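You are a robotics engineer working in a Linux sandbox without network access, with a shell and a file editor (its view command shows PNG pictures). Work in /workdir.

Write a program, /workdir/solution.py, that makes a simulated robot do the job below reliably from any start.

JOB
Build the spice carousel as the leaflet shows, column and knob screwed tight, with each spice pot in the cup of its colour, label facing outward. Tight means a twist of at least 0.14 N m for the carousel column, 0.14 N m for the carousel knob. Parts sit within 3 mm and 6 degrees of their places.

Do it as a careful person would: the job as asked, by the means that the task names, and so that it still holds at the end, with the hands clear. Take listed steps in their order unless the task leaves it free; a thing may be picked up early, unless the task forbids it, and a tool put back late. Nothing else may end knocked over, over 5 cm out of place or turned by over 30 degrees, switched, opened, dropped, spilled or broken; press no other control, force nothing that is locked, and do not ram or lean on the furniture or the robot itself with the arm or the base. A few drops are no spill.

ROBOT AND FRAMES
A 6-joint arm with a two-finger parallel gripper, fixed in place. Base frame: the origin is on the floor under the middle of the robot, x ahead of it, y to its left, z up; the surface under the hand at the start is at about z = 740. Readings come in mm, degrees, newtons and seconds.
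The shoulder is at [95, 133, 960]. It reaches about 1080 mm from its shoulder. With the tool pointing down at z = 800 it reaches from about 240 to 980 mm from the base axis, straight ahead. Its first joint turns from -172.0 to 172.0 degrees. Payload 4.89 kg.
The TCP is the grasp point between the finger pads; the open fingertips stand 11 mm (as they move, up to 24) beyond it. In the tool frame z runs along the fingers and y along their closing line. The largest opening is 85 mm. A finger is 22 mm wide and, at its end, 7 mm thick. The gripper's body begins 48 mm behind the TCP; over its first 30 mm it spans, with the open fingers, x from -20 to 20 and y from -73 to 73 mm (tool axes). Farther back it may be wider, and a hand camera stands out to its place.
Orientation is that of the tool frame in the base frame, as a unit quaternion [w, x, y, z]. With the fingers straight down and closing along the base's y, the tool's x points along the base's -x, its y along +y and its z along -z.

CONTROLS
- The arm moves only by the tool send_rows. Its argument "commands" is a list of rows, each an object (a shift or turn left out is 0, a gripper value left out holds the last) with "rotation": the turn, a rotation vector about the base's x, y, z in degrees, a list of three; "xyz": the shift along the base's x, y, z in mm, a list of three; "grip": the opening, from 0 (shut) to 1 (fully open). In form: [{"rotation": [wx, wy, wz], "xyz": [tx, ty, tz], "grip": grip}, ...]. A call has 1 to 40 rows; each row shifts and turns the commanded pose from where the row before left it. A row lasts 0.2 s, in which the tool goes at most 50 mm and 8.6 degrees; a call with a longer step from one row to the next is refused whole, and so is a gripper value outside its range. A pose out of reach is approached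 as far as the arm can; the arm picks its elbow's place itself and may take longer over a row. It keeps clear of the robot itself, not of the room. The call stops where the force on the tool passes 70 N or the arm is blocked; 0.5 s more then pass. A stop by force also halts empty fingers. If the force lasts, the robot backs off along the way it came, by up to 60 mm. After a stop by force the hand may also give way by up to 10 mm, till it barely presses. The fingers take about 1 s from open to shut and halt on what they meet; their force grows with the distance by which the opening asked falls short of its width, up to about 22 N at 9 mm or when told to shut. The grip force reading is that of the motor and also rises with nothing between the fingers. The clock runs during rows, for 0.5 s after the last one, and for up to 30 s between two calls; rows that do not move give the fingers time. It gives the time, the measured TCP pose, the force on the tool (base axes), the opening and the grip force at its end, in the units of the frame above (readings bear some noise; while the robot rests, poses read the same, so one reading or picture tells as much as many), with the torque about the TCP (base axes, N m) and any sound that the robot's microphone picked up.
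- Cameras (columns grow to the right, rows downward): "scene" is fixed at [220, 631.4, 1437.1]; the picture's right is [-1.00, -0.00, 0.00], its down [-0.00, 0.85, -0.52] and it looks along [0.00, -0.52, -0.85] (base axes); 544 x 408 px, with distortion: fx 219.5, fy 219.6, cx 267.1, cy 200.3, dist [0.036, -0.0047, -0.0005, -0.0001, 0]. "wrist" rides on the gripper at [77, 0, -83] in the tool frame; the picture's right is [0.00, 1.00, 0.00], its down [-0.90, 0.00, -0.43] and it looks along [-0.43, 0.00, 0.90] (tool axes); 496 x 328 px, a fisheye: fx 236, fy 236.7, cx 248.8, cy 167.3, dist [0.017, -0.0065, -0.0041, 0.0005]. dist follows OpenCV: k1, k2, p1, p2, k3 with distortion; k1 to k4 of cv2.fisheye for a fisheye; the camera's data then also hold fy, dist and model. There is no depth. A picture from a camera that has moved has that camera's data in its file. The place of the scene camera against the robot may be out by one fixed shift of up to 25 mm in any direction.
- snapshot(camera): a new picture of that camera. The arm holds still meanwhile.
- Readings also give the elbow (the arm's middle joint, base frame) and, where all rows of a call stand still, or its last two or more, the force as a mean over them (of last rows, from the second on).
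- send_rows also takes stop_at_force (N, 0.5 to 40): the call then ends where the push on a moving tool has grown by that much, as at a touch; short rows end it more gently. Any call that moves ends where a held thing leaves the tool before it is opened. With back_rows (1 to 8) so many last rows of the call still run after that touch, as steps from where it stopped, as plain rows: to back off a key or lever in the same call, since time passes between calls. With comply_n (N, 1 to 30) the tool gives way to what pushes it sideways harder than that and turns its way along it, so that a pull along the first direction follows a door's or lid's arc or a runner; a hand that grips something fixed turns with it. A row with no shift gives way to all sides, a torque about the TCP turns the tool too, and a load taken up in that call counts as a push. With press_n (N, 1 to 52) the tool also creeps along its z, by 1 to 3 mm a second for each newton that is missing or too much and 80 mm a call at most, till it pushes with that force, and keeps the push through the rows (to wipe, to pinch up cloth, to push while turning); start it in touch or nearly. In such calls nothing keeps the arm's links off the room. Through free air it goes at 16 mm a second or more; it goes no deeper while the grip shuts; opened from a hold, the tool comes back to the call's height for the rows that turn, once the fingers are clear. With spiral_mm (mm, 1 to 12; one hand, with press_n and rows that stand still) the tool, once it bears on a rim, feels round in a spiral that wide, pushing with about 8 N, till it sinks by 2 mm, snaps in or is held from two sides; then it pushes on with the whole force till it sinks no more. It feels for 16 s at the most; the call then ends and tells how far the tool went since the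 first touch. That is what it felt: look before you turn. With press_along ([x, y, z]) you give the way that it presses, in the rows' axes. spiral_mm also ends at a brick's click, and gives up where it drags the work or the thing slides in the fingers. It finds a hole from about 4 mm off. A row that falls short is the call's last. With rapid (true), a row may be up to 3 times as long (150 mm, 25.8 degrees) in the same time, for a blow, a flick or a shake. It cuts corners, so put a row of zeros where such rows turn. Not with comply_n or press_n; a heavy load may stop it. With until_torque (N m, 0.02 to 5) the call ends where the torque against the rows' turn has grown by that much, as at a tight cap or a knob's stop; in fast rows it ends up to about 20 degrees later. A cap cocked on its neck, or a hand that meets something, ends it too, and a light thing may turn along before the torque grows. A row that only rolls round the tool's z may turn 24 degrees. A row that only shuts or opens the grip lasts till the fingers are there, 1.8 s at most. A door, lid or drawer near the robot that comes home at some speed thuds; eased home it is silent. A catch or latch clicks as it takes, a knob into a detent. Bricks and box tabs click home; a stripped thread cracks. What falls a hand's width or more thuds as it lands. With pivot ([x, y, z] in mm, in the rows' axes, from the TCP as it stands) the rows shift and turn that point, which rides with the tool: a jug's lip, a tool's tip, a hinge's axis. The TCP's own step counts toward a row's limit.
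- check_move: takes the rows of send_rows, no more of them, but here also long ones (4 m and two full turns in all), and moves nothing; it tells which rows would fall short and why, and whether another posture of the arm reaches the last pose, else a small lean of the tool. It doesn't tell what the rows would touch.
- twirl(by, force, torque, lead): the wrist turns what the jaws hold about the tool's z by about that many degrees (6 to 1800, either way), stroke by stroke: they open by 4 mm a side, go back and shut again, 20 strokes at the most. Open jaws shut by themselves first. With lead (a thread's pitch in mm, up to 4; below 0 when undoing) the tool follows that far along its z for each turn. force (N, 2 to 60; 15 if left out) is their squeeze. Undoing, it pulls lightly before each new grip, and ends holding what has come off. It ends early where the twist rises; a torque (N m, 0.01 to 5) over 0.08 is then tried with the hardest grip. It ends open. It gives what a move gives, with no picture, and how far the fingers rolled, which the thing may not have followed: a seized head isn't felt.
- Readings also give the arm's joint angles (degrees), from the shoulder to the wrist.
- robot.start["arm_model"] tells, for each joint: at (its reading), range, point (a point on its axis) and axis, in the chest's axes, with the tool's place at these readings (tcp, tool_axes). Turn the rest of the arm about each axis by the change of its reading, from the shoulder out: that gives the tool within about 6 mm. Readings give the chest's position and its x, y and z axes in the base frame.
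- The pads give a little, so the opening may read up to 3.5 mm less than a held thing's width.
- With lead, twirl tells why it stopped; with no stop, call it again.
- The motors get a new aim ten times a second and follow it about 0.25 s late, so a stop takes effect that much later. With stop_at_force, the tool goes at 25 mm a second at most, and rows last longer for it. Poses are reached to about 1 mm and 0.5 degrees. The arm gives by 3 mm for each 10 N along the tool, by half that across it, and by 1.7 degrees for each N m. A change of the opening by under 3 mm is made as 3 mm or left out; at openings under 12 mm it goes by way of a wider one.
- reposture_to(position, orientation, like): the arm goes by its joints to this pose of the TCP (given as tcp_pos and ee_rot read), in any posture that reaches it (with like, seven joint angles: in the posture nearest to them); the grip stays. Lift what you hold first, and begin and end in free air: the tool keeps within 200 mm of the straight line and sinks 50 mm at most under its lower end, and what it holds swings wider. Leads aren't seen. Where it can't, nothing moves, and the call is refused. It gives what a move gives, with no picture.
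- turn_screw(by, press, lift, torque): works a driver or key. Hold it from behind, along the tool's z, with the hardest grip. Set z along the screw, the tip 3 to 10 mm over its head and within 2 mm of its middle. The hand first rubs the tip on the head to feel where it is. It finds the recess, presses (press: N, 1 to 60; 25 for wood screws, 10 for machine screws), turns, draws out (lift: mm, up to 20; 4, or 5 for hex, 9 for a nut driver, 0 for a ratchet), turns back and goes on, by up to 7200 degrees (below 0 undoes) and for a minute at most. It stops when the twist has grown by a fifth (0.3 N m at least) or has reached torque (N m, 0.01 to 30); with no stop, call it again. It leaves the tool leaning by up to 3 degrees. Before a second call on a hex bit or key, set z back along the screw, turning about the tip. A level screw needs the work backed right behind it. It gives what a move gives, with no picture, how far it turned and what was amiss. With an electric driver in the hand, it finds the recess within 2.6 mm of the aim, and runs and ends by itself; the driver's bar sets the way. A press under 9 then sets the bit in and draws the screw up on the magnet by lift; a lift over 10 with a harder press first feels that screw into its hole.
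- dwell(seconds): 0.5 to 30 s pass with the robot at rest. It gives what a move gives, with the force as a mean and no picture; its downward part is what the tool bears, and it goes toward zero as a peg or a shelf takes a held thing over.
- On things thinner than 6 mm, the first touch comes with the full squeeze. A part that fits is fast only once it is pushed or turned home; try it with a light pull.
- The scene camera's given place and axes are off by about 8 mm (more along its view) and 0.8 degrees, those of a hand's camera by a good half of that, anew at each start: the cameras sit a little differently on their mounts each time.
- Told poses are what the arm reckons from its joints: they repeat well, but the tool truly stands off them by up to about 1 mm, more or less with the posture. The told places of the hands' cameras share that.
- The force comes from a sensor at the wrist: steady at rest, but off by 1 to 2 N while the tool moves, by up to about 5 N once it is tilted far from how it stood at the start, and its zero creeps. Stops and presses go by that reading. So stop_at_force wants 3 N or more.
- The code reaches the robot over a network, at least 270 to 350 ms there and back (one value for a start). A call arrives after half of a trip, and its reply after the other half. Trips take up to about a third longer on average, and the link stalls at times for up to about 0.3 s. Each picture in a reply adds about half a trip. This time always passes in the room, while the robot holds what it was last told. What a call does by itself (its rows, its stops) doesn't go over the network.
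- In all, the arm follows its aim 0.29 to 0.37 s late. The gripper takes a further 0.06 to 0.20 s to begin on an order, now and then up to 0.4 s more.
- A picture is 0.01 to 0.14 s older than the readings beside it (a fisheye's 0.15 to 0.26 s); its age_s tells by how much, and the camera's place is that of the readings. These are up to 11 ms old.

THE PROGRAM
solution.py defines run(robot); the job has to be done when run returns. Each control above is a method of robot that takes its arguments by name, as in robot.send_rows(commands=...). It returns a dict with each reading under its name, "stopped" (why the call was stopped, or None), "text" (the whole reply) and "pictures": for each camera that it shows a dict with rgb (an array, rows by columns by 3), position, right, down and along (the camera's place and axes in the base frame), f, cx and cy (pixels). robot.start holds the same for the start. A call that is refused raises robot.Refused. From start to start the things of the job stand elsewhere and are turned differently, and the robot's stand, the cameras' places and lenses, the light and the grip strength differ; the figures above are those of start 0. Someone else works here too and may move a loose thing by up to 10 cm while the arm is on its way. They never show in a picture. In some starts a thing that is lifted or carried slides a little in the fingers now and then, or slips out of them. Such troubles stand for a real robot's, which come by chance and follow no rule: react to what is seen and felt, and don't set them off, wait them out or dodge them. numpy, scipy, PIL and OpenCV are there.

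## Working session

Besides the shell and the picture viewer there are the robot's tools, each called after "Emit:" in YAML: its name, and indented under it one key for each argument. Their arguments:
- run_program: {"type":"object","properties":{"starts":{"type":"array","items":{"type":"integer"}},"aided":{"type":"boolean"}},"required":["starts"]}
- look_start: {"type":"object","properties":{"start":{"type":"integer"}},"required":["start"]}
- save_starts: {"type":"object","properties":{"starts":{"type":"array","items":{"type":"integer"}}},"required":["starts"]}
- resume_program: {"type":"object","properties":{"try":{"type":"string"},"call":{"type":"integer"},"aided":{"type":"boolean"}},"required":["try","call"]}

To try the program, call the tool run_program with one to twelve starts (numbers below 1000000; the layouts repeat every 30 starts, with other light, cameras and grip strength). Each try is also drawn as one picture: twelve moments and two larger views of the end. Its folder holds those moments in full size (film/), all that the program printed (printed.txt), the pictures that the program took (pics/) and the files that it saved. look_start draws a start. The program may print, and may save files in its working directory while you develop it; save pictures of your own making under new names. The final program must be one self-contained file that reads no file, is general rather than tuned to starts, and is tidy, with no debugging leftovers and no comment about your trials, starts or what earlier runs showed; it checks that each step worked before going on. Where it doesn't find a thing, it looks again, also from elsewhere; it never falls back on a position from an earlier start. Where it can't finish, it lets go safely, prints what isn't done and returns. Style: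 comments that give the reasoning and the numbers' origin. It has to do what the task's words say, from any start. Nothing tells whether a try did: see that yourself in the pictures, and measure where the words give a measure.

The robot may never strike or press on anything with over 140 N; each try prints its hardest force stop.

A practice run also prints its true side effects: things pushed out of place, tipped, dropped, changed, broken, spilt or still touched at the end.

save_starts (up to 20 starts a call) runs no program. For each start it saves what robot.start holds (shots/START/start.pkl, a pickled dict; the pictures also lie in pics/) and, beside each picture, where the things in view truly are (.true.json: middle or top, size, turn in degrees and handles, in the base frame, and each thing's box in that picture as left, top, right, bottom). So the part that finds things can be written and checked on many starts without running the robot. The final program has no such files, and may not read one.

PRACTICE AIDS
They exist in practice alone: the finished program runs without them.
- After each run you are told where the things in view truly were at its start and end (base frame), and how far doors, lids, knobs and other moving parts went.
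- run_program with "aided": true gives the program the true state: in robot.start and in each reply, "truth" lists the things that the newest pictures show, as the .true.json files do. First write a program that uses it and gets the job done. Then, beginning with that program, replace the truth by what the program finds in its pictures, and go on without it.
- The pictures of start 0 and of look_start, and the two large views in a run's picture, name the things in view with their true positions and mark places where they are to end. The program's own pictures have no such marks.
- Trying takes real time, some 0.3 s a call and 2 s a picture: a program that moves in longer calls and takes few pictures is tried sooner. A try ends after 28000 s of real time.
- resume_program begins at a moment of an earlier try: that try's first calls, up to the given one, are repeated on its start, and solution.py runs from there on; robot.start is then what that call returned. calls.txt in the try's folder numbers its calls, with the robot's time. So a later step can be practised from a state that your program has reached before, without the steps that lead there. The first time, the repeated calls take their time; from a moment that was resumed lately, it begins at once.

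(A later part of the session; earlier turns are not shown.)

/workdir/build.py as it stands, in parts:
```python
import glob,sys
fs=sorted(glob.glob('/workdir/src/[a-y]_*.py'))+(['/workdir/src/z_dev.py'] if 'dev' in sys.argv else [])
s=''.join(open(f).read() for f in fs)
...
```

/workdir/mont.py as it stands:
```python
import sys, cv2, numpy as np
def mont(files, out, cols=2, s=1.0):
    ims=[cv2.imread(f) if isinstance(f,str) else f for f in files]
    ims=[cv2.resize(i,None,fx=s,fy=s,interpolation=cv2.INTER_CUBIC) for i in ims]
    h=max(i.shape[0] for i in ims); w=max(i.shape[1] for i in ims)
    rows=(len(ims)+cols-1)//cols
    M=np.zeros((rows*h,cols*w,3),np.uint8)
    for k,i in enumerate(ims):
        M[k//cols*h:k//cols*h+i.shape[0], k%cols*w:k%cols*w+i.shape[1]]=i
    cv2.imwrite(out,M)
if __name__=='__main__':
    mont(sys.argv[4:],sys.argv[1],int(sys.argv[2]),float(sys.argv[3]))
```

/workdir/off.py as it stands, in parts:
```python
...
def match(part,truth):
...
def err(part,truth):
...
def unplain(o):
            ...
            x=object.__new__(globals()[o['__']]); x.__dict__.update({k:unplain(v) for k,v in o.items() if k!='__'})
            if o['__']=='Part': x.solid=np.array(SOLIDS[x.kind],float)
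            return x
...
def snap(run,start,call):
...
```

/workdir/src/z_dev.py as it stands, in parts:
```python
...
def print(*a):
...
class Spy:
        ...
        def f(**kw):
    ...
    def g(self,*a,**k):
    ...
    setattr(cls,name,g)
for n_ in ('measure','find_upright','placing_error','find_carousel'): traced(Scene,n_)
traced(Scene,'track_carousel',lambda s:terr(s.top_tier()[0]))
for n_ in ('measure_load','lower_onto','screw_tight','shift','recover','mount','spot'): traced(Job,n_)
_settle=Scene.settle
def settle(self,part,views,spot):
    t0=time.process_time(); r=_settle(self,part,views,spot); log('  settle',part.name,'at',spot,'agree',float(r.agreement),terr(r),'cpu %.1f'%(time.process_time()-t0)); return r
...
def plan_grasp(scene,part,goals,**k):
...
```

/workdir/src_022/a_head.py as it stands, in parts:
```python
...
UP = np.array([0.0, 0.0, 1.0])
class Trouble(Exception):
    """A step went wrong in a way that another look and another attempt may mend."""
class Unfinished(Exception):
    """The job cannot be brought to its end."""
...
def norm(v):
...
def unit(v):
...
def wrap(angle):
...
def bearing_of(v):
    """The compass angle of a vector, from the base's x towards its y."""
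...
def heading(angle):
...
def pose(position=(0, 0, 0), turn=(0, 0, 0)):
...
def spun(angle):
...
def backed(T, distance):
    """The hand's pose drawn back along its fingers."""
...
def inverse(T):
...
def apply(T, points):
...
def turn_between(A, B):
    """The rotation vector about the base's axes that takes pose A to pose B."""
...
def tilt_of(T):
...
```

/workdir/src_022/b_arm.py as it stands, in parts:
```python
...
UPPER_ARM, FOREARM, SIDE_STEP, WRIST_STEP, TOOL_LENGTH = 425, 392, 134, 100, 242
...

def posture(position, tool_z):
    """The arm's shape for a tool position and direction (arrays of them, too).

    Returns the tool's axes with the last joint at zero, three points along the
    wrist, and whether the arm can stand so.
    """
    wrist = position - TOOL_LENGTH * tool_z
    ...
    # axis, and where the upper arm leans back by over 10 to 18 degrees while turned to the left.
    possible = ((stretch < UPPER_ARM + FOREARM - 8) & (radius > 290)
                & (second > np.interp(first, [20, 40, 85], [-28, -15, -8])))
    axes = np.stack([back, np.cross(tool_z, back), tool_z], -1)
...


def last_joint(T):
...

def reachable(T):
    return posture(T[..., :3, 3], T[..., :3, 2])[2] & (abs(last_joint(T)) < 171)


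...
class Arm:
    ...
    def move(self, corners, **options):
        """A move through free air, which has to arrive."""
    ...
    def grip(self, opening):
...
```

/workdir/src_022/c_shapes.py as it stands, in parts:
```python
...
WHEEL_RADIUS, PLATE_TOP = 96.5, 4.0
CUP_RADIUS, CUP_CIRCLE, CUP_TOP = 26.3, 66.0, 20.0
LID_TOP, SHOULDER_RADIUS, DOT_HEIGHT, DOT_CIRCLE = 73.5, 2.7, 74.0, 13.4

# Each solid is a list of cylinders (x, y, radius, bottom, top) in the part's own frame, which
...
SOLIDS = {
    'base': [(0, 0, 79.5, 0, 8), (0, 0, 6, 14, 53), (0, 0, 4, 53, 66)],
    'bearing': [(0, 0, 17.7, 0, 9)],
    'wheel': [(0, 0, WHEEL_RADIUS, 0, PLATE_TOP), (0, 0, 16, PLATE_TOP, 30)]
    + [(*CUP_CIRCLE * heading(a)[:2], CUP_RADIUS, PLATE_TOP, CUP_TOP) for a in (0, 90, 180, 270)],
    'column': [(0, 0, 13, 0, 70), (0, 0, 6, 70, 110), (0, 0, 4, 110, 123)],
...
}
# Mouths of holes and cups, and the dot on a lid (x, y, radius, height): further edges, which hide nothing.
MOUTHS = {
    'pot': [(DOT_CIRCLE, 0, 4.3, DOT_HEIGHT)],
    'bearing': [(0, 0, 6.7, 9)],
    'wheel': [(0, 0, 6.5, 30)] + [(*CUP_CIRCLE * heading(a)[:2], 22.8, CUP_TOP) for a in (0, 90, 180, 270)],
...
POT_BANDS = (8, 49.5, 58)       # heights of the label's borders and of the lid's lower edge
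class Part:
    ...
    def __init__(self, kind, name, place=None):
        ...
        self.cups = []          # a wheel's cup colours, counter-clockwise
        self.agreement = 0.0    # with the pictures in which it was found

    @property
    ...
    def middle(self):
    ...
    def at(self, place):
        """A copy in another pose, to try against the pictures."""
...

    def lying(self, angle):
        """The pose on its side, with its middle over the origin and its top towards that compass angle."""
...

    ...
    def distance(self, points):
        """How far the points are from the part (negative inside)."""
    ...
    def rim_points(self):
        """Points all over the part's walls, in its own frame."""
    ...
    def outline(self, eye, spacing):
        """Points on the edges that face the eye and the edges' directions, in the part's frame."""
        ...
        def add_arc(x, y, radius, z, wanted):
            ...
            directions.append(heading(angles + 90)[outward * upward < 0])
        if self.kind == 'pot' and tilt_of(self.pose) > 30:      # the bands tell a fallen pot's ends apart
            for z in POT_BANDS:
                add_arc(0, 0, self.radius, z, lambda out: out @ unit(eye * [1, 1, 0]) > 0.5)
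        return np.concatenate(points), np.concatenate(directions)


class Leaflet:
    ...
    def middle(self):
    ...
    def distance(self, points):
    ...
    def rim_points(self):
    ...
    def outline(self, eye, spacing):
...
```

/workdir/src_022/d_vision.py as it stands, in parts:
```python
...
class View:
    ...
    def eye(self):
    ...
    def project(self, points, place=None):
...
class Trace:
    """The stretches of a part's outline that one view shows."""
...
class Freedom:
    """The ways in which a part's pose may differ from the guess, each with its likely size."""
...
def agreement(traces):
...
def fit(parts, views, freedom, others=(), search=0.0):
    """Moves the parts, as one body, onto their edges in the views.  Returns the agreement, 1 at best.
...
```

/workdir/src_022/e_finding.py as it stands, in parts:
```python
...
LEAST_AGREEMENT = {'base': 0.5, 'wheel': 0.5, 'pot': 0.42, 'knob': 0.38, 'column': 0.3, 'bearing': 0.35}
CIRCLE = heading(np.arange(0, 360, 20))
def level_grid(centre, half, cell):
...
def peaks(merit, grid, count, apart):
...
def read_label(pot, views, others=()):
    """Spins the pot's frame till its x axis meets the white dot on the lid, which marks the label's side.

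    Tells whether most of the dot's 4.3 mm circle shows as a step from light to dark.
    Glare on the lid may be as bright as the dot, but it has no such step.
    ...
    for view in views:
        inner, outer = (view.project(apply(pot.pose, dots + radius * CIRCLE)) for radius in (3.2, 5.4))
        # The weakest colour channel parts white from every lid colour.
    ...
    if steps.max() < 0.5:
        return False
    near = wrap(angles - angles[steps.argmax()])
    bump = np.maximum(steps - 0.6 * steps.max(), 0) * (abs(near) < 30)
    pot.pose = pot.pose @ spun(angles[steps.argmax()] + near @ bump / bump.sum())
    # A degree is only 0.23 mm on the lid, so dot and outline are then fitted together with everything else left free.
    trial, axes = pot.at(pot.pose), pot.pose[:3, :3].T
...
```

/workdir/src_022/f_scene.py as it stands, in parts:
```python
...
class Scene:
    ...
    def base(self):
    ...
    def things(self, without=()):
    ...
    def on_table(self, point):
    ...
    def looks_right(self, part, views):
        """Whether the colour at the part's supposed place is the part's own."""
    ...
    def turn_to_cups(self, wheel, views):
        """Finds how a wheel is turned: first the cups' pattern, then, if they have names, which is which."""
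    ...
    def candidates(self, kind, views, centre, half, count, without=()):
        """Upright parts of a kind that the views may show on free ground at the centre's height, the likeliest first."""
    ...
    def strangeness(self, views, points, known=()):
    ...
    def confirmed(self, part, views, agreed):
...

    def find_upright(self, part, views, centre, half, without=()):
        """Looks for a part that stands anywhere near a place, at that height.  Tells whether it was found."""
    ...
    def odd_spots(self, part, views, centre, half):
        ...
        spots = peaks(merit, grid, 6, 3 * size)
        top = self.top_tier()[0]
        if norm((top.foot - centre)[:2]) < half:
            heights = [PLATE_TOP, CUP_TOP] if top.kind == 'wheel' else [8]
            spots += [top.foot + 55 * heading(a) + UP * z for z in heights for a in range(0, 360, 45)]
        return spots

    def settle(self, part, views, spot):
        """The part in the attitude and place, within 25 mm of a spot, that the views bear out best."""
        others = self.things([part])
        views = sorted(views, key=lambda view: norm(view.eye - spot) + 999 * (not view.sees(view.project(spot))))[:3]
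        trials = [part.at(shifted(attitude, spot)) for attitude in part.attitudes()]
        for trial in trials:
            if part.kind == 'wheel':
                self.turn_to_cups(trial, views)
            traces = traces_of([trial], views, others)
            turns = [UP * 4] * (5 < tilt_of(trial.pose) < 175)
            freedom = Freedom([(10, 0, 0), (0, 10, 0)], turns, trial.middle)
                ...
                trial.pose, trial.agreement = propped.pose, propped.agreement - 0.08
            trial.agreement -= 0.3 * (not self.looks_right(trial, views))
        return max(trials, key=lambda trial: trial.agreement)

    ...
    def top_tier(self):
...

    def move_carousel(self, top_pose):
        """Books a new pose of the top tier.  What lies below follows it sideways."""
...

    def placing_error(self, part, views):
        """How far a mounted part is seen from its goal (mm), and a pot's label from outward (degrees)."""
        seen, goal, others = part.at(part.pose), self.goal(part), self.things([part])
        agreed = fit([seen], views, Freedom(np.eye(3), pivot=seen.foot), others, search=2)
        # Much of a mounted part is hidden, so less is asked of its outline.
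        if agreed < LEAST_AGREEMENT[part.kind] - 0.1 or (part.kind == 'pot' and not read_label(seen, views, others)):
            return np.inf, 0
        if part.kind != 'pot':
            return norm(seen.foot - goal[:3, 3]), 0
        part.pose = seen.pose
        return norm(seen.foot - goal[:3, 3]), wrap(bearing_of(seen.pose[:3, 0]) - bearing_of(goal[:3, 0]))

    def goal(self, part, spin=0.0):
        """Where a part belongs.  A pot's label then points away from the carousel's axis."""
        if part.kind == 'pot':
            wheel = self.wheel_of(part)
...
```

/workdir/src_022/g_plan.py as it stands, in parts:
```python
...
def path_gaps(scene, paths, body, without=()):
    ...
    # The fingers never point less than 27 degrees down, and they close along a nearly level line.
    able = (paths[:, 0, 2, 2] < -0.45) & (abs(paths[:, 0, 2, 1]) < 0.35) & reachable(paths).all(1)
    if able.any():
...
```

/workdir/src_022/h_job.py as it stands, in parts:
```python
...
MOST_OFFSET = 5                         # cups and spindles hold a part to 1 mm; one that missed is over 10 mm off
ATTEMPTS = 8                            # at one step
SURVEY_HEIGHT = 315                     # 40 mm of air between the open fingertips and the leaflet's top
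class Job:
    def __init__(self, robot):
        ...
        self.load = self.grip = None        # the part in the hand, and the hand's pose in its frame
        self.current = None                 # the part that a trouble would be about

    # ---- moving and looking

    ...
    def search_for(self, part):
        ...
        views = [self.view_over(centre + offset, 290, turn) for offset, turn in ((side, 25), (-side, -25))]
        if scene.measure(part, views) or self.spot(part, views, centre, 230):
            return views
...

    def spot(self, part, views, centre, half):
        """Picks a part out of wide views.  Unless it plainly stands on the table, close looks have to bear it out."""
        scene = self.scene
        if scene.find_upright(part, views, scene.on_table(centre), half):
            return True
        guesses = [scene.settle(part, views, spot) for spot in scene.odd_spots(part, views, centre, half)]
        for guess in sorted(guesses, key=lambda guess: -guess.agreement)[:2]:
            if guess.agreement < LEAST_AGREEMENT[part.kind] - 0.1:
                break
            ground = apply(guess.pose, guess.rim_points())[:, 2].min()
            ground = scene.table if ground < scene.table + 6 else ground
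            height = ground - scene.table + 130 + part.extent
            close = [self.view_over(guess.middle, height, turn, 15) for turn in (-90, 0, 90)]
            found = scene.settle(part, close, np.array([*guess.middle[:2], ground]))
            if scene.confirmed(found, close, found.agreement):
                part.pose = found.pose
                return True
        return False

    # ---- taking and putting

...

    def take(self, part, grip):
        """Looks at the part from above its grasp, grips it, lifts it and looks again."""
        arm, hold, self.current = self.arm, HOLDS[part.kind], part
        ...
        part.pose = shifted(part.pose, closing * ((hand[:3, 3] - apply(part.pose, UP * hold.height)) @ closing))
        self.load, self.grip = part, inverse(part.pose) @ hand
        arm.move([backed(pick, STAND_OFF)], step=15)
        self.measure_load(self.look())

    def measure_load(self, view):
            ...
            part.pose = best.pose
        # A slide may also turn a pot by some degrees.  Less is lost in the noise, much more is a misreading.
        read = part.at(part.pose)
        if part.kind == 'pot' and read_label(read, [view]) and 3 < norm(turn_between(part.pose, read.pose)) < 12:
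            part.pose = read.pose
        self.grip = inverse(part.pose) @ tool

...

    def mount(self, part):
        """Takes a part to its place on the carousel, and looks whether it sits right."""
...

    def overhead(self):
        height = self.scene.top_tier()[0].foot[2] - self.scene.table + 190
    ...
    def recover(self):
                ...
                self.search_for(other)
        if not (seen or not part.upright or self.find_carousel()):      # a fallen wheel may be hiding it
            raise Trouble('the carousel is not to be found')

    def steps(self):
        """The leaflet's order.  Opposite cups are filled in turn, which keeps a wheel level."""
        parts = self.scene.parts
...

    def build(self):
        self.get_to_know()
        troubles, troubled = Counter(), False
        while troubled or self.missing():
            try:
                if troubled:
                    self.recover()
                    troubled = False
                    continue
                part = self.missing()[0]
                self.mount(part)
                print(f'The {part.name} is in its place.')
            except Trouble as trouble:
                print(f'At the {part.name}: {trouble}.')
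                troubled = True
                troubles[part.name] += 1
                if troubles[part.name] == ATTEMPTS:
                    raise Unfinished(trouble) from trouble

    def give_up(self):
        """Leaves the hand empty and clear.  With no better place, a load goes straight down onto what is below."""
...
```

```bash
cd /workdir && python3 - <<'EOF'
import re
def sub(f,a,b):
    s=open(f).read(); assert s.count(a)==1,(f,a,s.count(a)); open(f,'w').write(s.replace(a,b))
# ---- D: margins for planning
sub('src/b_arm.py','''def posture(position, tool_z):
    """The arm's shape for a tool position and direction (arrays of them, too).

    Returns the tool's axes with the last joint at zero, three points along the
    wrist, and whether the arm can stand so.
    """''','''def posture(position, tool_z, spare=0):
    """The arm's shape for a tool position and direction (arrays of them, too).

    Returns the tool's axes with the last joint at zero, three points along the
    wrist, and whether the arm can stand so with `spare` mm left on all sides.
    """''')
sub('src/b_arm.py','''    possible = ((stretch < UPPER_ARM + FOREARM - 8) & (radius > 290)
                & (second > np.interp(first, [20, 40, 85], [-28, -15, -8])))''','''    possible = ((stretch < UPPER_ARM + FOREARM - 8 - spare) & (radius > 290 + spare)
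                & (second > np.interp(first, [20, 40, 85], [-28, -15, -8]) + math.degrees(spare / UPPER_ARM)))''')
sub('src/b_arm.py','''def reachable(T):
    return posture(T[..., :3, 3], T[..., :3, 2])[2] & (abs(last_joint(T)) < 171)''','''def reachable(T, spare=0):
    """Whether the arm can take the pose, with so many mm, and degrees of the last joint, left over."""
    return posture(T[..., :3, 3], T[..., :3, 2], spare)[2] & (abs(last_joint(T)) < 171 - spare)''')
sub('src/g_plan.py','''    able = (paths[:, 0, 2, 2] < -0.45) & (abs(paths[:, 0, 2, 1]) < 0.35) & reachable(paths).all(1)''','''    # The reach has to leave something over for what the closer looks will change.
    able = (paths[:, 0, 2, 2] < -0.45) & (abs(paths[:, 0, 2, 1]) < 0.35) & reachable(paths, spare=8).all(1)''')
# ---- C: fallen flag
sub('src/c_shapes.py','''# Mouths of holes and cups, and the dot on a lid (x, y, radius, height): further edges, which hide nothing.
MOUTHS = {
    'pot': [(DOT_CIRCLE, 0, 4.3, DOT_HEIGHT)],
''','''# Mouths of holes and cups (x, y, radius, height): further edges, which hide nothing.
MOUTHS = {
''')
sub('src/c_shapes.py','''LID_TOP, SHOULDER_RADIUS, DOT_HEIGHT, DOT_CIRCLE = 73.5, 2.7, 74.0, 13.4
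''','''LID_TOP, SHOULDER_RADIUS = 73.5, 2.7
DOT_RADIUS, DOT_CIRCLE, DOT_HEIGHT = 4.3, 13.4, 74.0
''')
sub('src/c_shapes.py','''        self.agreement = 0.0    # with the pictures in which it was found
''','''        self.fallen = False     # a pot that was found on its side, so that its label may face anywhere
        self.agreement = 0.0    # with the pictures in which it was found
''')
sub('src/c_shapes.py','''    def lying(self, angle):''','''    def adopt(self, trial):
        self.pose, self.fallen = trial.pose, trial.fallen

    def lying(self, angle):''')
sub('src/c_shapes.py','''        if self.kind == 'pot' and tilt_of(self.pose) > 30:      # the bands tell a fallen pot's ends apart
            for z in POT_BANDS:
                add_arc(0, 0, self.radius, z, lambda out: out @ unit(eye * [1, 1, 0]) > 0.5)
''','''            if self.fallen:         # the bands tell its ends apart
                for z in POT_BANDS:
                    add_arc(0, 0, self.radius, z, lambda out: out @ unit(eye - UP * z) > 0.5)
            else:
                add_arc(DOT_CIRCLE, 0, DOT_RADIUS, DOT_HEIGHT, lambda out: np.full(len(out), eye[2] > DOT_HEIGHT))
''')
sub('src/e_finding.py','''    Tells whether most of the dot's 4.3 mm circle shows as a step from light to dark.''','''    Tells whether most of the dot's rim shows as a step from light to dark.''')
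sub('src/e_finding.py','''        inner, outer = (view.project(apply(pot.pose, dots + radius * CIRCLE)) for radius in (3.2, 5.4))''','''        inner, outer = (view.project(apply(pot.pose, dots + (DOT_RADIUS + off) * CIRCLE)) for off in (-1.1, 1.1))''')
sub('src/e_finding.py','''    pot.pose = pot.pose @ spun(angles[steps.argmax()] + near @ bump / bump.sum())
''','''    pot.pose, pot.fallen = pot.pose @ spun(angles[steps.argmax()] + near @ bump / bump.sum()), False
''')
sub('src/f_scene.py','''            return False
        part.pose = trial.pose
        return True
''','''            return False
        part.adopt(trial)
        return True
''')
sub('src/f_scene.py','''        for trial in trials:
            if part.kind == 'wheel':
                self.turn_to_cups(trial, views)
''','''        for trial in trials:
            trial.fallen = not trial.upright
            if part.kind == 'wheel':
                self.turn_to_cups(trial, views)
''')
EOF
./lg.sh 022 64 0 2000 200 | grep -v "track_car\| rows" | grep -n "PRINT\|SLIP\|spot\|find_upright\|measure \|settle" | sed -n 1,400p | awk '/SLIP|PRINT At/{f=1} f' | head -70
```

```text
114:[225 848] PRINT At the teal pot: the teal pot does not sit right.
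115:[233 864] measure teal pot -> True true [558, 367, 915] yaw 84 tilt 0 | est-true [-0.1, 0.2, -0.5] dyaw -1.2 tilt 1.9 
118:[235 871] measure teal pot -> True true [558, 367, 915] yaw 84 tilt 0 | est-true [-0.9, -0.1, -0.5] dyaw 1.4 tilt 1.9 
127:[249 920] PRINT The teal pot is in its place.
129:[252 930] measure purple pot -> True true [100, 564, 777] yaw -137 tilt 0 | est-true [0.4, 0.3, -0.5] dyaw -0.2 tilt 0 
135:[264 965] PRINT The purple pot is in its place.
137:[266 970] measure pink pot -> True true [692, -98, 777] yaw 43 tilt 0 | est-true [-0.7, 0.4, -0.5] dyaw -0.6 tilt 0 
139:[272 992] SLIP pink pot true [666, 171, 763] yaw -67 tilt 91 | est-true [25.1, -268, 103.6] dyaw 109.4 tilt 0.5
140:[272 992] PRINT At the pink pot: the arm stopped on its way (@ 27: the held thing left the tool).
141:[280 1006] measure pink pot -> False true [667, 171, 762] yaw -67 tilt 90 | est-true [-90.6, -11.2, 14.5] dyaw -47.8 tilt 0 
142:[280 1006] find_upright pink pot -> True true [667, 171, 762] yaw -67 tilt 90 | est-true [-19.4, -8.6, 14.5] dyaw 0.3 tilt 0 
143:[280 1006] spot pink pot -> True true [667, 171, 762] yaw -67 tilt 90 | est-true [-19.4, -8.6, 14.5] dyaw 0.3 tilt 0 
146:[282 1009] measure pink pot -> False true [667, 171, 762] yaw -67 tilt 90 | est-true [-19.4, -8.6, 14.5] dyaw 0.3 tilt 0 
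147:[282 1009] PRINT At the pink pot: the pink pot is not where it was.
148:[290 1023] measure pink pot -> True true [667, 171, 762] yaw -67 tilt 90 | est-true [-15.1, -3.8, 14.5] dyaw -3 tilt 0 
151:[292 1026] measure pink pot -> False true [667, 171, 762] yaw -67 tilt 90 | est-true [-15.1, -3.8, 14.5] dyaw -3 tilt 0 
152:[292 1026] PRINT At the pink pot: the pink pot is not where it was.
153:[300 1040] measure pink pot -> True true [667, 171, 762] yaw -67 tilt 90 | est-true [-15.2, -5, 14.5] dyaw -2.9 tilt 0 
156:[302 1042] measure pink pot -> False true [667, 171, 762] yaw -67 tilt 90 | est-true [-15.2, -5, 14.5] dyaw -2.9 tilt 0 
157:[302 1042] PRINT At the pink pot: the pink pot is not where it was.
158:[311 1058] measure pink pot -> False true [667, 171, 762] yaw -67 tilt 90 | est-true [-15.2, -5, 14.5] dyaw -2.9 tilt 0 
159:[311 1058] find_upright pink pot -> True true [667, 171, 762] yaw -67 tilt 90 | est-true [-14.2, -3.8, 14.5] dyaw -1.2 tilt 0 
160:[311 1058] spot pink pot -> True true [667, 171, 762] yaw -67 tilt 90 | est-true [-14.2, -3.8, 14.5] dyaw -1.2 tilt 0 
163:[313 1061] measure pink pot -> False true [667, 171, 762] yaw -67 tilt 90 | est-true [-14.2, -3.8, 14.5] dyaw -1.2 tilt 0 
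164:[313 1061] PRINT At the pink pot: the pink pot is not where it was.
165:[322 1076] measure pink pot -> True true [667, 171, 762] yaw -67 tilt 90 | est-true [-14.8, -4.4, 14.5] dyaw -3 tilt 0 
168:[324 1079] measure pink pot -> False true [667, 171, 762] yaw -67 tilt 90 | est-true [-14.8, -4.4, 14.5] dyaw -3 tilt 0 
169:[324 1079] PRINT At the pink pot: the pink pot is not where it was.
170:[332 1092] measure pink pot -> True true [667, 171, 762] yaw -67 tilt 90 | est-true [-14.9, -4.3, 14.5] dyaw -3.7 tilt 0 
173:[334 1095] measure pink pot -> False true [667, 171, 762] yaw -67 tilt 90 | est-true [-14.9, -4.3, 14.5] dyaw -3.7 tilt 0 
174:[334 1095] PRINT At the pink pot: the pink pot is not where it was.
175:[342 1109] measure pink pot -> False true [667, 171, 762] yaw -67 tilt 90 | est-true [-14.9, -4.3, 14.5] dyaw -3.7 tilt 0 
176:[342 1109] find_upright pink pot -> True true [667, 171, 762] yaw -67 tilt 90 | est-true [-15.1, -2.4, 14.5] dyaw 2 tilt 0 
177:[342 1109] spot pink pot -> True true [667, 171, 762] yaw -67 tilt 90 | est-true [-15.1, -2.4, 14.5] dyaw 2 tilt 0 
180:[344 1112] measure pink pot -> False true [667, 171, 762] yaw -67 tilt 90 | est-true [-15.1, -2.4, 14.5] dyaw 2 tilt 0 
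181:[344 1112] PRINT At the pink pot: the pink pot is not where it was.
182:[346 1116] PRINT Not done, because the pink pot is not where it was. Still to be mounted: pink pot.
```

```bash
cd /workdir && python3 - <<'EOF'
def sub(f,a,b):
    s=open(f).read(); assert s.count(a)==1,(f,a,s.count(a)); open(f,'w').write(s.replace(a,b))
def between(f,a,b,new):
    s=open(f).read(); assert s.count(a)==1,(a,s.count(a)); i=s.index(a); j=s.index(b,i); open(f,'w').write(s[:i]+new+s[j:])
# ---- A
between('src/f_scene.py','    def find_upright(self','    def settle(self','''    def spot_under(self, part):
        """The point under a part's middle, at the height of what it rests on."""
        lowest = apply(part.pose, part.rim_points())[:, 2].min()
        return np.array([*part.middle[:2], lowest if lowest > self.table + 6 else self.table])

    def likely_spots(self, part, views, centre, half):
        """Where a lost part may be.

        That is where it was, where a round top like its own shows, on patches
        of table that no known thing accounts for, and on the carousel.
        """
        spots = [self.spot_under(part)]
        spots += [found.foot for found in self.candidates(part.kind, views, self.on_table(centre), half, 4, [part])[:2]]
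        cell, size = 3, max(12, part.radius / 2)
        grid = level_grid(self.on_table(centre), half, cell)
        odd = self.strangeness(views, grid + UP * 4, self.things([part]))
        odd = np.float32(np.clip(np.nan_to_num(odd), 0, 1))
        # A patch stands out from the ground around it, which the floor beyond the table does not.
        merit = cv2.GaussianBlur(odd, (0, 0), size / cell) - cv2.GaussianBlur(odd, (0, 0), 3 * size / cell)
        spots += peaks(merit, grid, 6, 3 * size)
        top = self.top_tier()[0]
        if norm((top.foot - centre)[:2]) < half:
            heights = [PLATE_TOP, CUP_TOP] if top.kind == 'wheel' else [8]
            spots += [top.foot + 55 * heading(a) + UP * z for z in heights for a in range(0, 360, 45)]
        return spots

''')
sub('src/f_scene.py','''            trial.agreement -= 0.3 * (not self.looks_right(trial, views))
''','''            # With so many ways of lying tried, the best of them fits a little better by chance, too.
            trial.agreement -= 0.3 * (not self.looks_right(trial, views)) + 0.04 * trial.fallen
''')
between('src/f_scene.py','''        top = self.top_tier()[0]
        trial = top.at(top.pose)
''','    def move_carousel','''        top = self.top_tier()[0]
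        for found in self.candidates(top.kind, views, top.foot, 200, 5, self.built):
            found.name, found.cups = top.name, top.cups
            if self.confirmed(found, views, found.agreement):
                if top.kind == 'wheel':
                    self.turn_to_cups(found, views)
                self.move_carousel(found.pose)
                return self.track_carousel(views)
        return False

''')
sub('src/h_job.py','''        if scene.measure(part, views) or self.spot(part, views, centre, 230):''','''        if self.spot(part, views, centre, 230):''')
between('src/h_job.py','    def spot(self','    # ---- taking and putting','''    def spot(self, part, views, centre, half):
        """Picks a part out of wide views.  Close looks have to bear it out: from afar, lying may pass for standing."""
        scene = self.scene
        guesses = [scene.settle(part, views, spot) for spot in scene.likely_spots(part, views, centre, half)]
        for _ in range(2):
            guess = max(guesses, key=lambda guess: guess.agreement, default=None)
            if not guess or guess.agreement < LEAST_AGREEMENT[part.kind] - 0.1:
                break
            spot = scene.spot_under(guess)
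            height = spot[2] - scene.table + 130 + part.extent
            close = [self.view_over(spot, height, turn, 15) for turn in (-90, 0, 90)]
            found = scene.settle(part, close, spot)
            if scene.confirmed(found, close, found.agreement):
                part.adopt(found)
                return True
            guesses = [other for other in guesses if norm(other.middle - guess.middle) > 15]
        return False

''')
# ---- B
sub('src/h_job.py','''    def take(self, part, grip):
        """Looks at the part from above its grasp, grips it, lifts it and looks again."""''','''    def grasp(self, part, grip):
        """Looks at the part from above its grasp, goes down to it and shuts the jaws."""''')
sub('src/h_job.py','''        self.load, self.grip = part, inverse(part.pose) @ hand
        arm.move([backed(pick, STAND_OFF)], step=15)
        self.measure_load(self.look())
''','''        self.grip = inverse(part.pose) @ hand

    def take(self, part, grip):
        """Grips a part, lifts it and looks how it hangs."""
        self.grasp(part, grip)
        self.load = part
        self.arm.move([backed(self.arm.aim, STAND_OFF)], step=15)
        self.measure_load(self.look())
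''')
sub('src/h_job.py','''        # A slide may also turn a pot by some degrees.  Less is lost in the noise, much more is a misreading.
        read = part.at(part.pose)
        if part.kind == 'pot' and read_label(read, [view]) and 3 < norm(turn_between(part.pose, read.pose)) < 12:
            part.pose = read.pose
''','')
between('src/h_job.py','    def mount(self','    def overhead','''    def bring(self, part):
        """Takes a part to its place on the carousel, and screws it tight if it has a thread."""
        scene = self.scene
        for other in scene.loose:
            # The wheels are wider than the base, and the hand has to get at what stands beside them.
            if other is not part and other.distance(scene.base.foot + WHEEL_RADIUS * CIRCLE + UP * 25).min() < 5:
                self.shift(other)
        for _ in range(4):
            # The wrist can only screw what it holds along its own axis.
            plan = part.upright and plan_grasp(scene, part, self.goals(part), may_lean=part.kind not in THREAD)
            if plan:
                break
            self.shift(part)
            if not self.find_carousel():
                raise Trouble('the carousel is not to be found')
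        else:
            raise Trouble(f'there is no room to bring the {part.name} to its place')
        self.take(part, plan[0])
        spin = bearing_of(plan[1][:3, 0])
        self.fit_load(spin, plan[0])
        part.pose = scene.goal(part, spin)
        tight = part.kind not in THREAD or self.screw_tight(part)
        self.let_go(part)
        if not tight:
            raise Unfinished(f'the {part.name} does not screw home')

    def turn_label(self, pot):
        """Twists a pot that stands in its cup till its label faces outward.  Tells whether there was such a pot."""
        scene = self.scene
        if pot.kind != 'pot' or not pot.upright or norm(pot.foot - scene.goal(pot)[:3, 3]) > MOST_OFFSET:
            return False
        plan = plan_grasp(scene, pot, [scene.goal(pot)])
        if not plan or abs(scene.label_error(pot)) > 30:        # a longer swing needs its way checked
            return False
        self.grasp(pot, plan[0])
        pot.pose = pot.pose @ spun(-scene.label_error(pot))
        self.arm.move([pot.pose @ self.grip], stop_at_force=10)
        self.let_go(pot)
        return True

    def mount(self, part):
        """Puts a part in its place and looks whether it sits right."""
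        scene, self.current = self.scene, part
        if not self.turn_label(part):
            self.bring(part)
        scene.built.append(part)
        self.inspect([part], [self.look()], MOST_TURN - 3)      # less the worst error of a close reading
        tier = scene.top_tier()
        if len(tier) == 5 and part in tier:      # later pots may have jogged the earlier ones
            self.inspect(tier[1:], self.overhead(), MOST_TURN - 1)

    def inspect(self, parts, views, most_turn):
        """Strikes off mounted parts that do not sit right.  What is not plainly seen gets a look from above."""
        scene = self.scene

        def offsets_in(views):
            tracked = scene.track_carousel(views)
            return [scene.placing_error(part, views) if tracked else np.inf for part in parts]
        offsets = offsets_in(views)
        if max(offsets) > MOST_OFFSET and self.find_carousel():
            offsets = offsets_in(self.overhead())
        for part, offset in zip(parts, offsets):
            # What has been screwed home stays, whatever the pictures make of it.
            if offset > MOST_OFFSET and part.kind not in THREAD:
                scene.built.remove(part)
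                self.current = part
                raise Trouble(f'the {part.name} does not sit right')
            if part.kind == 'pot' and abs(scene.label_error(part)) > most_turn:
                scene.built.remove(part)
                print(f'The label of the {part.name} is {abs(scene.label_error(part)):.0f} degrees off.')

''')
between('src/f_scene.py','    def placing_error','    def goal(self','''    def placing_error(self, part, views):
        """How far a mounted part is seen from its goal.  Reads a pot's label on the way."""
        seen, others = part.at(part.pose), self.things([part])
        agreed = fit([seen], views, Freedom(np.eye(3), pivot=seen.foot), others, search=2)
        # Much of a mounted part is hidden, so less is asked of its outline.
        if agreed < LEAST_AGREEMENT[part.kind] - 0.1 or (part.kind == 'pot' and not read_label(seen, views, others)):
            return np.inf
        if part.kind == 'pot':
            part.adopt(seen)
        return norm(seen.foot - self.goal(part)[:3, 3])

    def label_error(self, pot):
        return wrap(bearing_of(pot.pose[:3, 0]) - bearing_of(self.goal(pot)[:3, 0]))

''')
between('src/h_job.py','    def build(self)','    def give_up','''    def build(self):
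        self.get_to_know()
        attempts, trouble = Counter(), None
        while trouble or self.missing():
            part = self.current if trouble else self.missing()[0]
            attempts[part.name] += 1
            if attempts[part.name] > ATTEMPTS:
                raise Unfinished(trouble or f'the {part.name} does not come right')
            try:
                if trouble:
                    self.recover()
                else:
                    self.mount(part)
                trouble = None
            except Trouble as reason:
                trouble = str(reason)
                print(f'At the {part.name}: {trouble}.')

''')
sub('src/h_job.py','ATTEMPTS = 8                            # at one step','ATTEMPTS = 20                           # at one part, counting the searches in between')
sub('src/z_dev.py',"'measure','find_upright','placing_error'","'measure','placing_error'")
sub('src/z_dev.py',"'shift','recover','mount','spot')","'shift','recover','mount','spot','turn_label')")
EOF
python3 build.py dev && cat > t.py <<'EOF'
from off import *
import glob
# start 64 far views
fs=sorted(glob.glob('/workdir/runs/022_start64/snap_*.pkl'),key=lambda f:int(f.split('_')[-1][:-4]))
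print([f.split('snap_')[1][:-4] for f in fs][-30:])
EOF
python3 t.py
```

```text
1918 lines
['079_271', '080_276', '081_278', '082_280', '083_282', '084_286', '085_288', '086_290', '087_292', '088_296', '089_298', '090_300', '091_302', '092_306', '093_308', '094_311', '095_313', '096_317', '097_320', '098_322', '099_324', '100_328', '101_330', '102_332', '103_334', '104_338', '105_340', '106_342', '107_344', '109_348']
```

```bash
cd /workdir && python3 - <<'EOF'
def sub(f,a,b):
    s=open(f).read(); assert s.count(a)==1,(f,a,s.count(a)); open(f,'w').write(s.replace(a,b))
sub('src/h_job.py','''        tight = part.kind not in THREAD or self.screw_tight(part)
        self.let_go(part)
        if not tight:
            raise''','''        if part.kind in THREAD and not self.screw_tight(part):
            raise''')
sub('src/h_job.py','''        self.arm.move([pot.pose @ self.grip], stop_at_force=10)
        self.let_go(pot)
''','''        self.arm.move([pot.pose @ self.grip], stop_at_force=10)
''')
sub('src/h_job.py','''        scene.built.append(part)
        self.inspect([part], [self.look()], MOST_TURN - 3)      # less the worst error of a close reading
        tier = scene.top_tier()
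        if len(tier) == 5 and part in tier:      # later pots may have jogged the earlier ones
            self.inspect(tier[1:], self.overhead(), MOST_TURN - 1)
''','''        scene.built.append(part)
        self.let_go(part)
        self.inspect([part], [self.look()], MOST_TURN - 3)      # less the worst error of a close reading
        tier = scene.top_tier()
        if len(tier) == 5 and part in tier:      # later pots may have jogged the earlier ones
            self.inspect(tier[1:], self.overhead(), MOST_TURN - 1)
''')
sub('src/h_job.py','''                scene.built.remove(part)
                print(f'The label of the {part.name} is {abs(scene.label_error(part)):.0f} degrees off.')
''','''                print(f'The label of the {part.name} looks {abs(scene.label_error(part)):.0f} degrees off.')
                self.corrections[part.name] += 1
                if self.corrections[part.name] <= 4:        # after that, the reading is what errs
                    scene.built.remove(part)
''')
sub('src/h_job.py','''        self.current = None                 # the part that a trouble would be about
''','''        self.current = None                 # the part that a trouble would be about
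        self.corrections = Counter()        # of each pot's label
''')
sub('src/h_job.py','''        if not (seen or not part.upright or self.find_carousel()):      # a fallen wheel may be hiding it
            raise Trouble('the carousel is not to be found')
''','''        if not (seen or not part.upright or self.find_carousel()):      # a fallen wheel may be hiding it
            raise Trouble('the carousel is not to be found')
        if part in scene.built:
            self.inspect([part], self.overhead(), MOST_TURN - 2)
''')
sub('off.py',"            if o['__']=='Part': x.solid=np.array(SOLIDS[x.kind],float)","            if o['__']=='Part': x.solid=np.array(SOLIDS[x.kind],float); x.fallen=o.get('fallen',x.pose is not None and not x.upright)")
EOF
cat > t.py <<'EOF'
from off import *
for calls in ((278,280),(288,290),(298,300)):
    V=[snap(22,64,c) for c in calls]; sc=V[-1].scene; p=sc.parts['pink pot']
    t0=time.time(); sp=sc.likely_spots(p,V,p.middle,230)
    G=[sc.settle(p,V,s) for s in sp]
    print(len(sp),'%.1f'%(time.time()-t0),[(round(g.agreement,2),round(tilt_of(g.pose)),err(g,V[-1].truth)) for g in sorted(G,key=lambda g:-g.agreement)[:4]])
# in-hand, stand-up
class J(Job):
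    def __init__(s,v):
        s.load=v.load; s.grip=v.grip; s.arm=type('A',(),{'width':v.r['width']})
for c in (170,172):
    v=snap(22,60,c); v.load.fallen=True
    if c==170: g=v.grip.copy()
    v.grip=g.copy(); j=J(v); j.measure_load(v); d=inverse(g)@j.grip
    t=match(v.load,v.truth)
    print(c,d[:3,3].round(1),turn_between(g,j.grip).round(1),agreement([Trace(v.load,v)]),t['centre'],t['tilt'],v.load.middle.round(1),tilt_of(v.load.pose))
EOF
python3 t.py
```

```text
25 12.7 [(0.63, 90, '0.1/179'), (0.63, 90, '0.0/179'), (0.62, 90, '0.1/180'), (0.5, 0, '228.4/157')]
9 4.8 [(0.65, 90, '0.4/179'), (0.65, 90, '0.4/180'), (0.65, 90, '0.4/180'), (0.65, 90, '0.4/180')]
9 5.3 [(0.65, 90, '0.4/-180'), (0.65, 90, '0.3/-179'), (0.65, 90, '0.3/-179'), (0.65, 90, '0.4/-180')]
170 [ 0. -0.  0.] [-0.  0.  0.] 0.9750942309273175 [659.0, -8.0, 825.0] 90 [660.2  -9.9 825.4] 89.94064790872827
172 [-0. -0.  0.] [-0.  0. -0.] 0.9660022537727697 [661.0, -84.0, 857.0] 10 [661.1 -85.1 855.5] 10.155305301503798
```

```bash
cd /workdir && grep -H "SLIP\|REGRIP" runs/0{16,17,18,19,20,21,22}_*/log.txt | cut -c1-170
```

```text
runs/016_start48/log.txt:[166 517] SLIP yellow pot true [623.0, 39.0, 777.0] yaw -51.0 tilt 0 | est-true [-0.5, -0.5, -0.9] dyaw -0.6 tilt 0.0
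runs/020_start53/log.txt:[236 854] REGRIP [-0.08, 0.29, -11.88] [-0.07, 0.19, -0.0]
runs/020_start53/log.txt:[239 859] REGRIP [-8.85, -0.27, 2.27] [8.12, -22.52, 0.01]
runs/020_start53/log.txt:[245 874] REGRIP [1.77, -0.08, -5.82] [0.93, -2.57, 0.0]
runs/021_start54/log.txt:[92 327] REGRIP [0.1, -0.41, -4.24] [-0.56, 0.66, 0.0]
runs/021_start55/log.txt:[118 380] REGRIP [0.83, -0.15, -3.35] [0.43, 0.51, -0.0]
runs/021_start55/log.txt:[133 423] SLIP yellow pot true [797.0, 184.0, 763.0] yaw 91.0 tilt 88 | est-true [67.3, 3.7, 104.1] dyaw -39.3 tilt 0.1
runs/021_start55/log.txt:[155 472] REGRIP [-0.43, -0.03, 1.62] [0.0, -0.38, 0.0]
runs/021_start55/log.txt:[172 522] SLIP yellow pot true [764.0, 232.0, 775.0] yaw -119.0 tilt 79 | est-true [45.5, -44.1, 2.0] dyaw 37.9 tilt 0.0
runs/021_start55/log.txt:[194 573] REGRIP [-0.11, -0.19, 1.67] [-0.0, -0.27, 0.0]
runs/021_start56/log.txt:[89 310] REGRIP [4.33, -0.69, -33.98] [-1.77, 2.12, -0.01]
runs/021_start56/log.txt:[91 319] REGRIP [-0.1, -0.13, -6.13] [-0.15, 0.18, -0.0]
runs/021_start56/log.txt:[133 412] REGRIP [0.82, -0.27, -2.98] [0.7, 0.84, -0.0]
runs/021_start56/log.txt:[192 560] REGRIP [-0.24, -0.4, 0.13] [0.18, -0.15, 3.01]
runs/021_start56/log.txt:[286 971] REGRIP [0.43, -0.62, -36.58] [0.21, -1.19, -0.01]
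runs/021_start56/log.txt:[288 983] REGRIP [0.21, 0.06, -3.64] [-0.01, 0.08, 0.0]
runs/021_start58/log.txt:[231 839] REGRIP [3.54, -0.15, -2.04] [-0.21, -1.21, 0.0]
runs/022_start59/log.txt:[118 397] REGRIP [-0.01, -0.09, -0.0] [-0.0, -0.0, 6.13]
runs/022_start59/log.txt:[120 407] REGRIP [-0.0, 0.08, 0.0] [0.0, 0.0, -5.28]
runs/022_start59/log.txt:[134 444] REGRIP [0.0, 0.01, -0.0] [-0.0, -0.0, 3.91]
runs/022_start59/log.txt:[166 526] SLIP second bearing true [746.0, 222.0, 744.0] yaw -58.0 tilt 0 | est-true [1.3, -0.6, 90.3] dyaw 148.0 tilt 0.6
runs/022_start59/log.txt:[244 865] REGRIP [-0.01, -0.08, 0.0] [0.0, 0.0, 4.93]
runs/022_start59/log.txt:[247 880] REGRIP [-0.0, 0.11, 0.0] [0.0, -0.0, -6.28]
runs/022_start59/log.txt:[277 969] REGRIP [0.0, -0.01, -0.0] [0.0, -0.0, -5.69]
runs/022_start60/log.txt:[119 392] SLIP yellow pot true [585.0, -77.0, 777.0] yaw -147.0 tilt 0 | est-true [0.0, -1.6, -0.1] dyaw 3.4 tilt 0.0
runs/022_start60/log.txt:[148 455] SLIP blue pot true [691.0, -56.0, 767.0] yaw 31.0 tilt 84 | est-true [32.6, -52.0, 9.9] dyaw -40.6 tilt 0.0
runs/022_start60/log.txt:[170 509] REGRIP [0.68, 0.39, 5.12] [-0.01, -10.21, 0.02]
runs/022_start60/log.txt:[172 521] REGRIP [-0.47, 0.33, -11.45] [0.03, 31.72, -0.08]
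runs/022_start60/log.txt:[273 963] SLIP teal pot true [297.0, 596.0, 769.0] yaw -15.0 tilt 77 | est-true [-70.2, 36.3, 98.2] dyaw -30.4 tilt 0.0
runs/022_start60/log.txt:[377 1197] REGRIP [-0.0, -0.0, 0.0] [-0.0, 0.0, -3.6]
runs/022_start62/log.txt:[121 413] REGRIP [0.0, 0.04, -0.0] [-0.0, -0.0, 3.04]
runs/022_start62/log.txt:[123 424] REGRIP [0.0, -0.04, 0.0] [-0.0, -0.0, -3.13]
runs/022_start64/log.txt:[125 416] REGRIP [-0.0, -0.02, 0.0] [-0.0, -0.0, 3.56]
runs/022_start64/log.txt:[272 992] SLIP pink pot true [666.0, 171.0, 763.0] yaw -67.0 tilt 91 | est-true [25.1, -268.0, 103.6] dyaw 109.4 tilt 0.5
runs/022_start65/log.txt:[121 409] SLIP yellow pot true [603.0, 248.0, 763.0] yaw -77.0 tilt 92 | est-true [45.6, -127.0, 103.7] dyaw 17.1 tilt 0.0
runs/022_start65/log.txt:[155 488] REGRIP [-0.0, 0.25, 0.0] [0.0, 0.0, -3.12]
runs/022_start65/log.txt:[187 566] REGRIP [-0.71, -0.44, -6.74] [-0.02, -0.04, -0.0]
runs/022_start66/log.txt:[198 773] SLIP orange pot true [572.0, 296.0, 762.0] yaw -53.0 tilt 90 | est-true [160.2, 37.4, 105.2] dyaw 119.2 tilt 0.5
runs/022_start66/log.txt:[218 834] SLIP orange pot true [554.0, 285.0, 762.0] yaw -55.0 tilt 90 | est-true [18.8, 12.6, 0.1] dyaw 2.1 tilt 90.0
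runs/022_start66/log.txt:[238 889] SLIP orange pot true [537.0, 273.0, 762.0] yaw -54.0 tilt 90 | est-true [18.3, 11.5, 0.1] dyaw -0.4 tilt 90.0
runs/022_start66/log.txt:[259 938] REGRIP [0.89, -0.39, 2.07] [0.0, -6.32, 0.02]grep: runs/017_*/log.txt: No such file or directory
grep: runs/018_*/log.txt: No such file or directory
grep: runs/019_*/log.txt: No such file or directory
```

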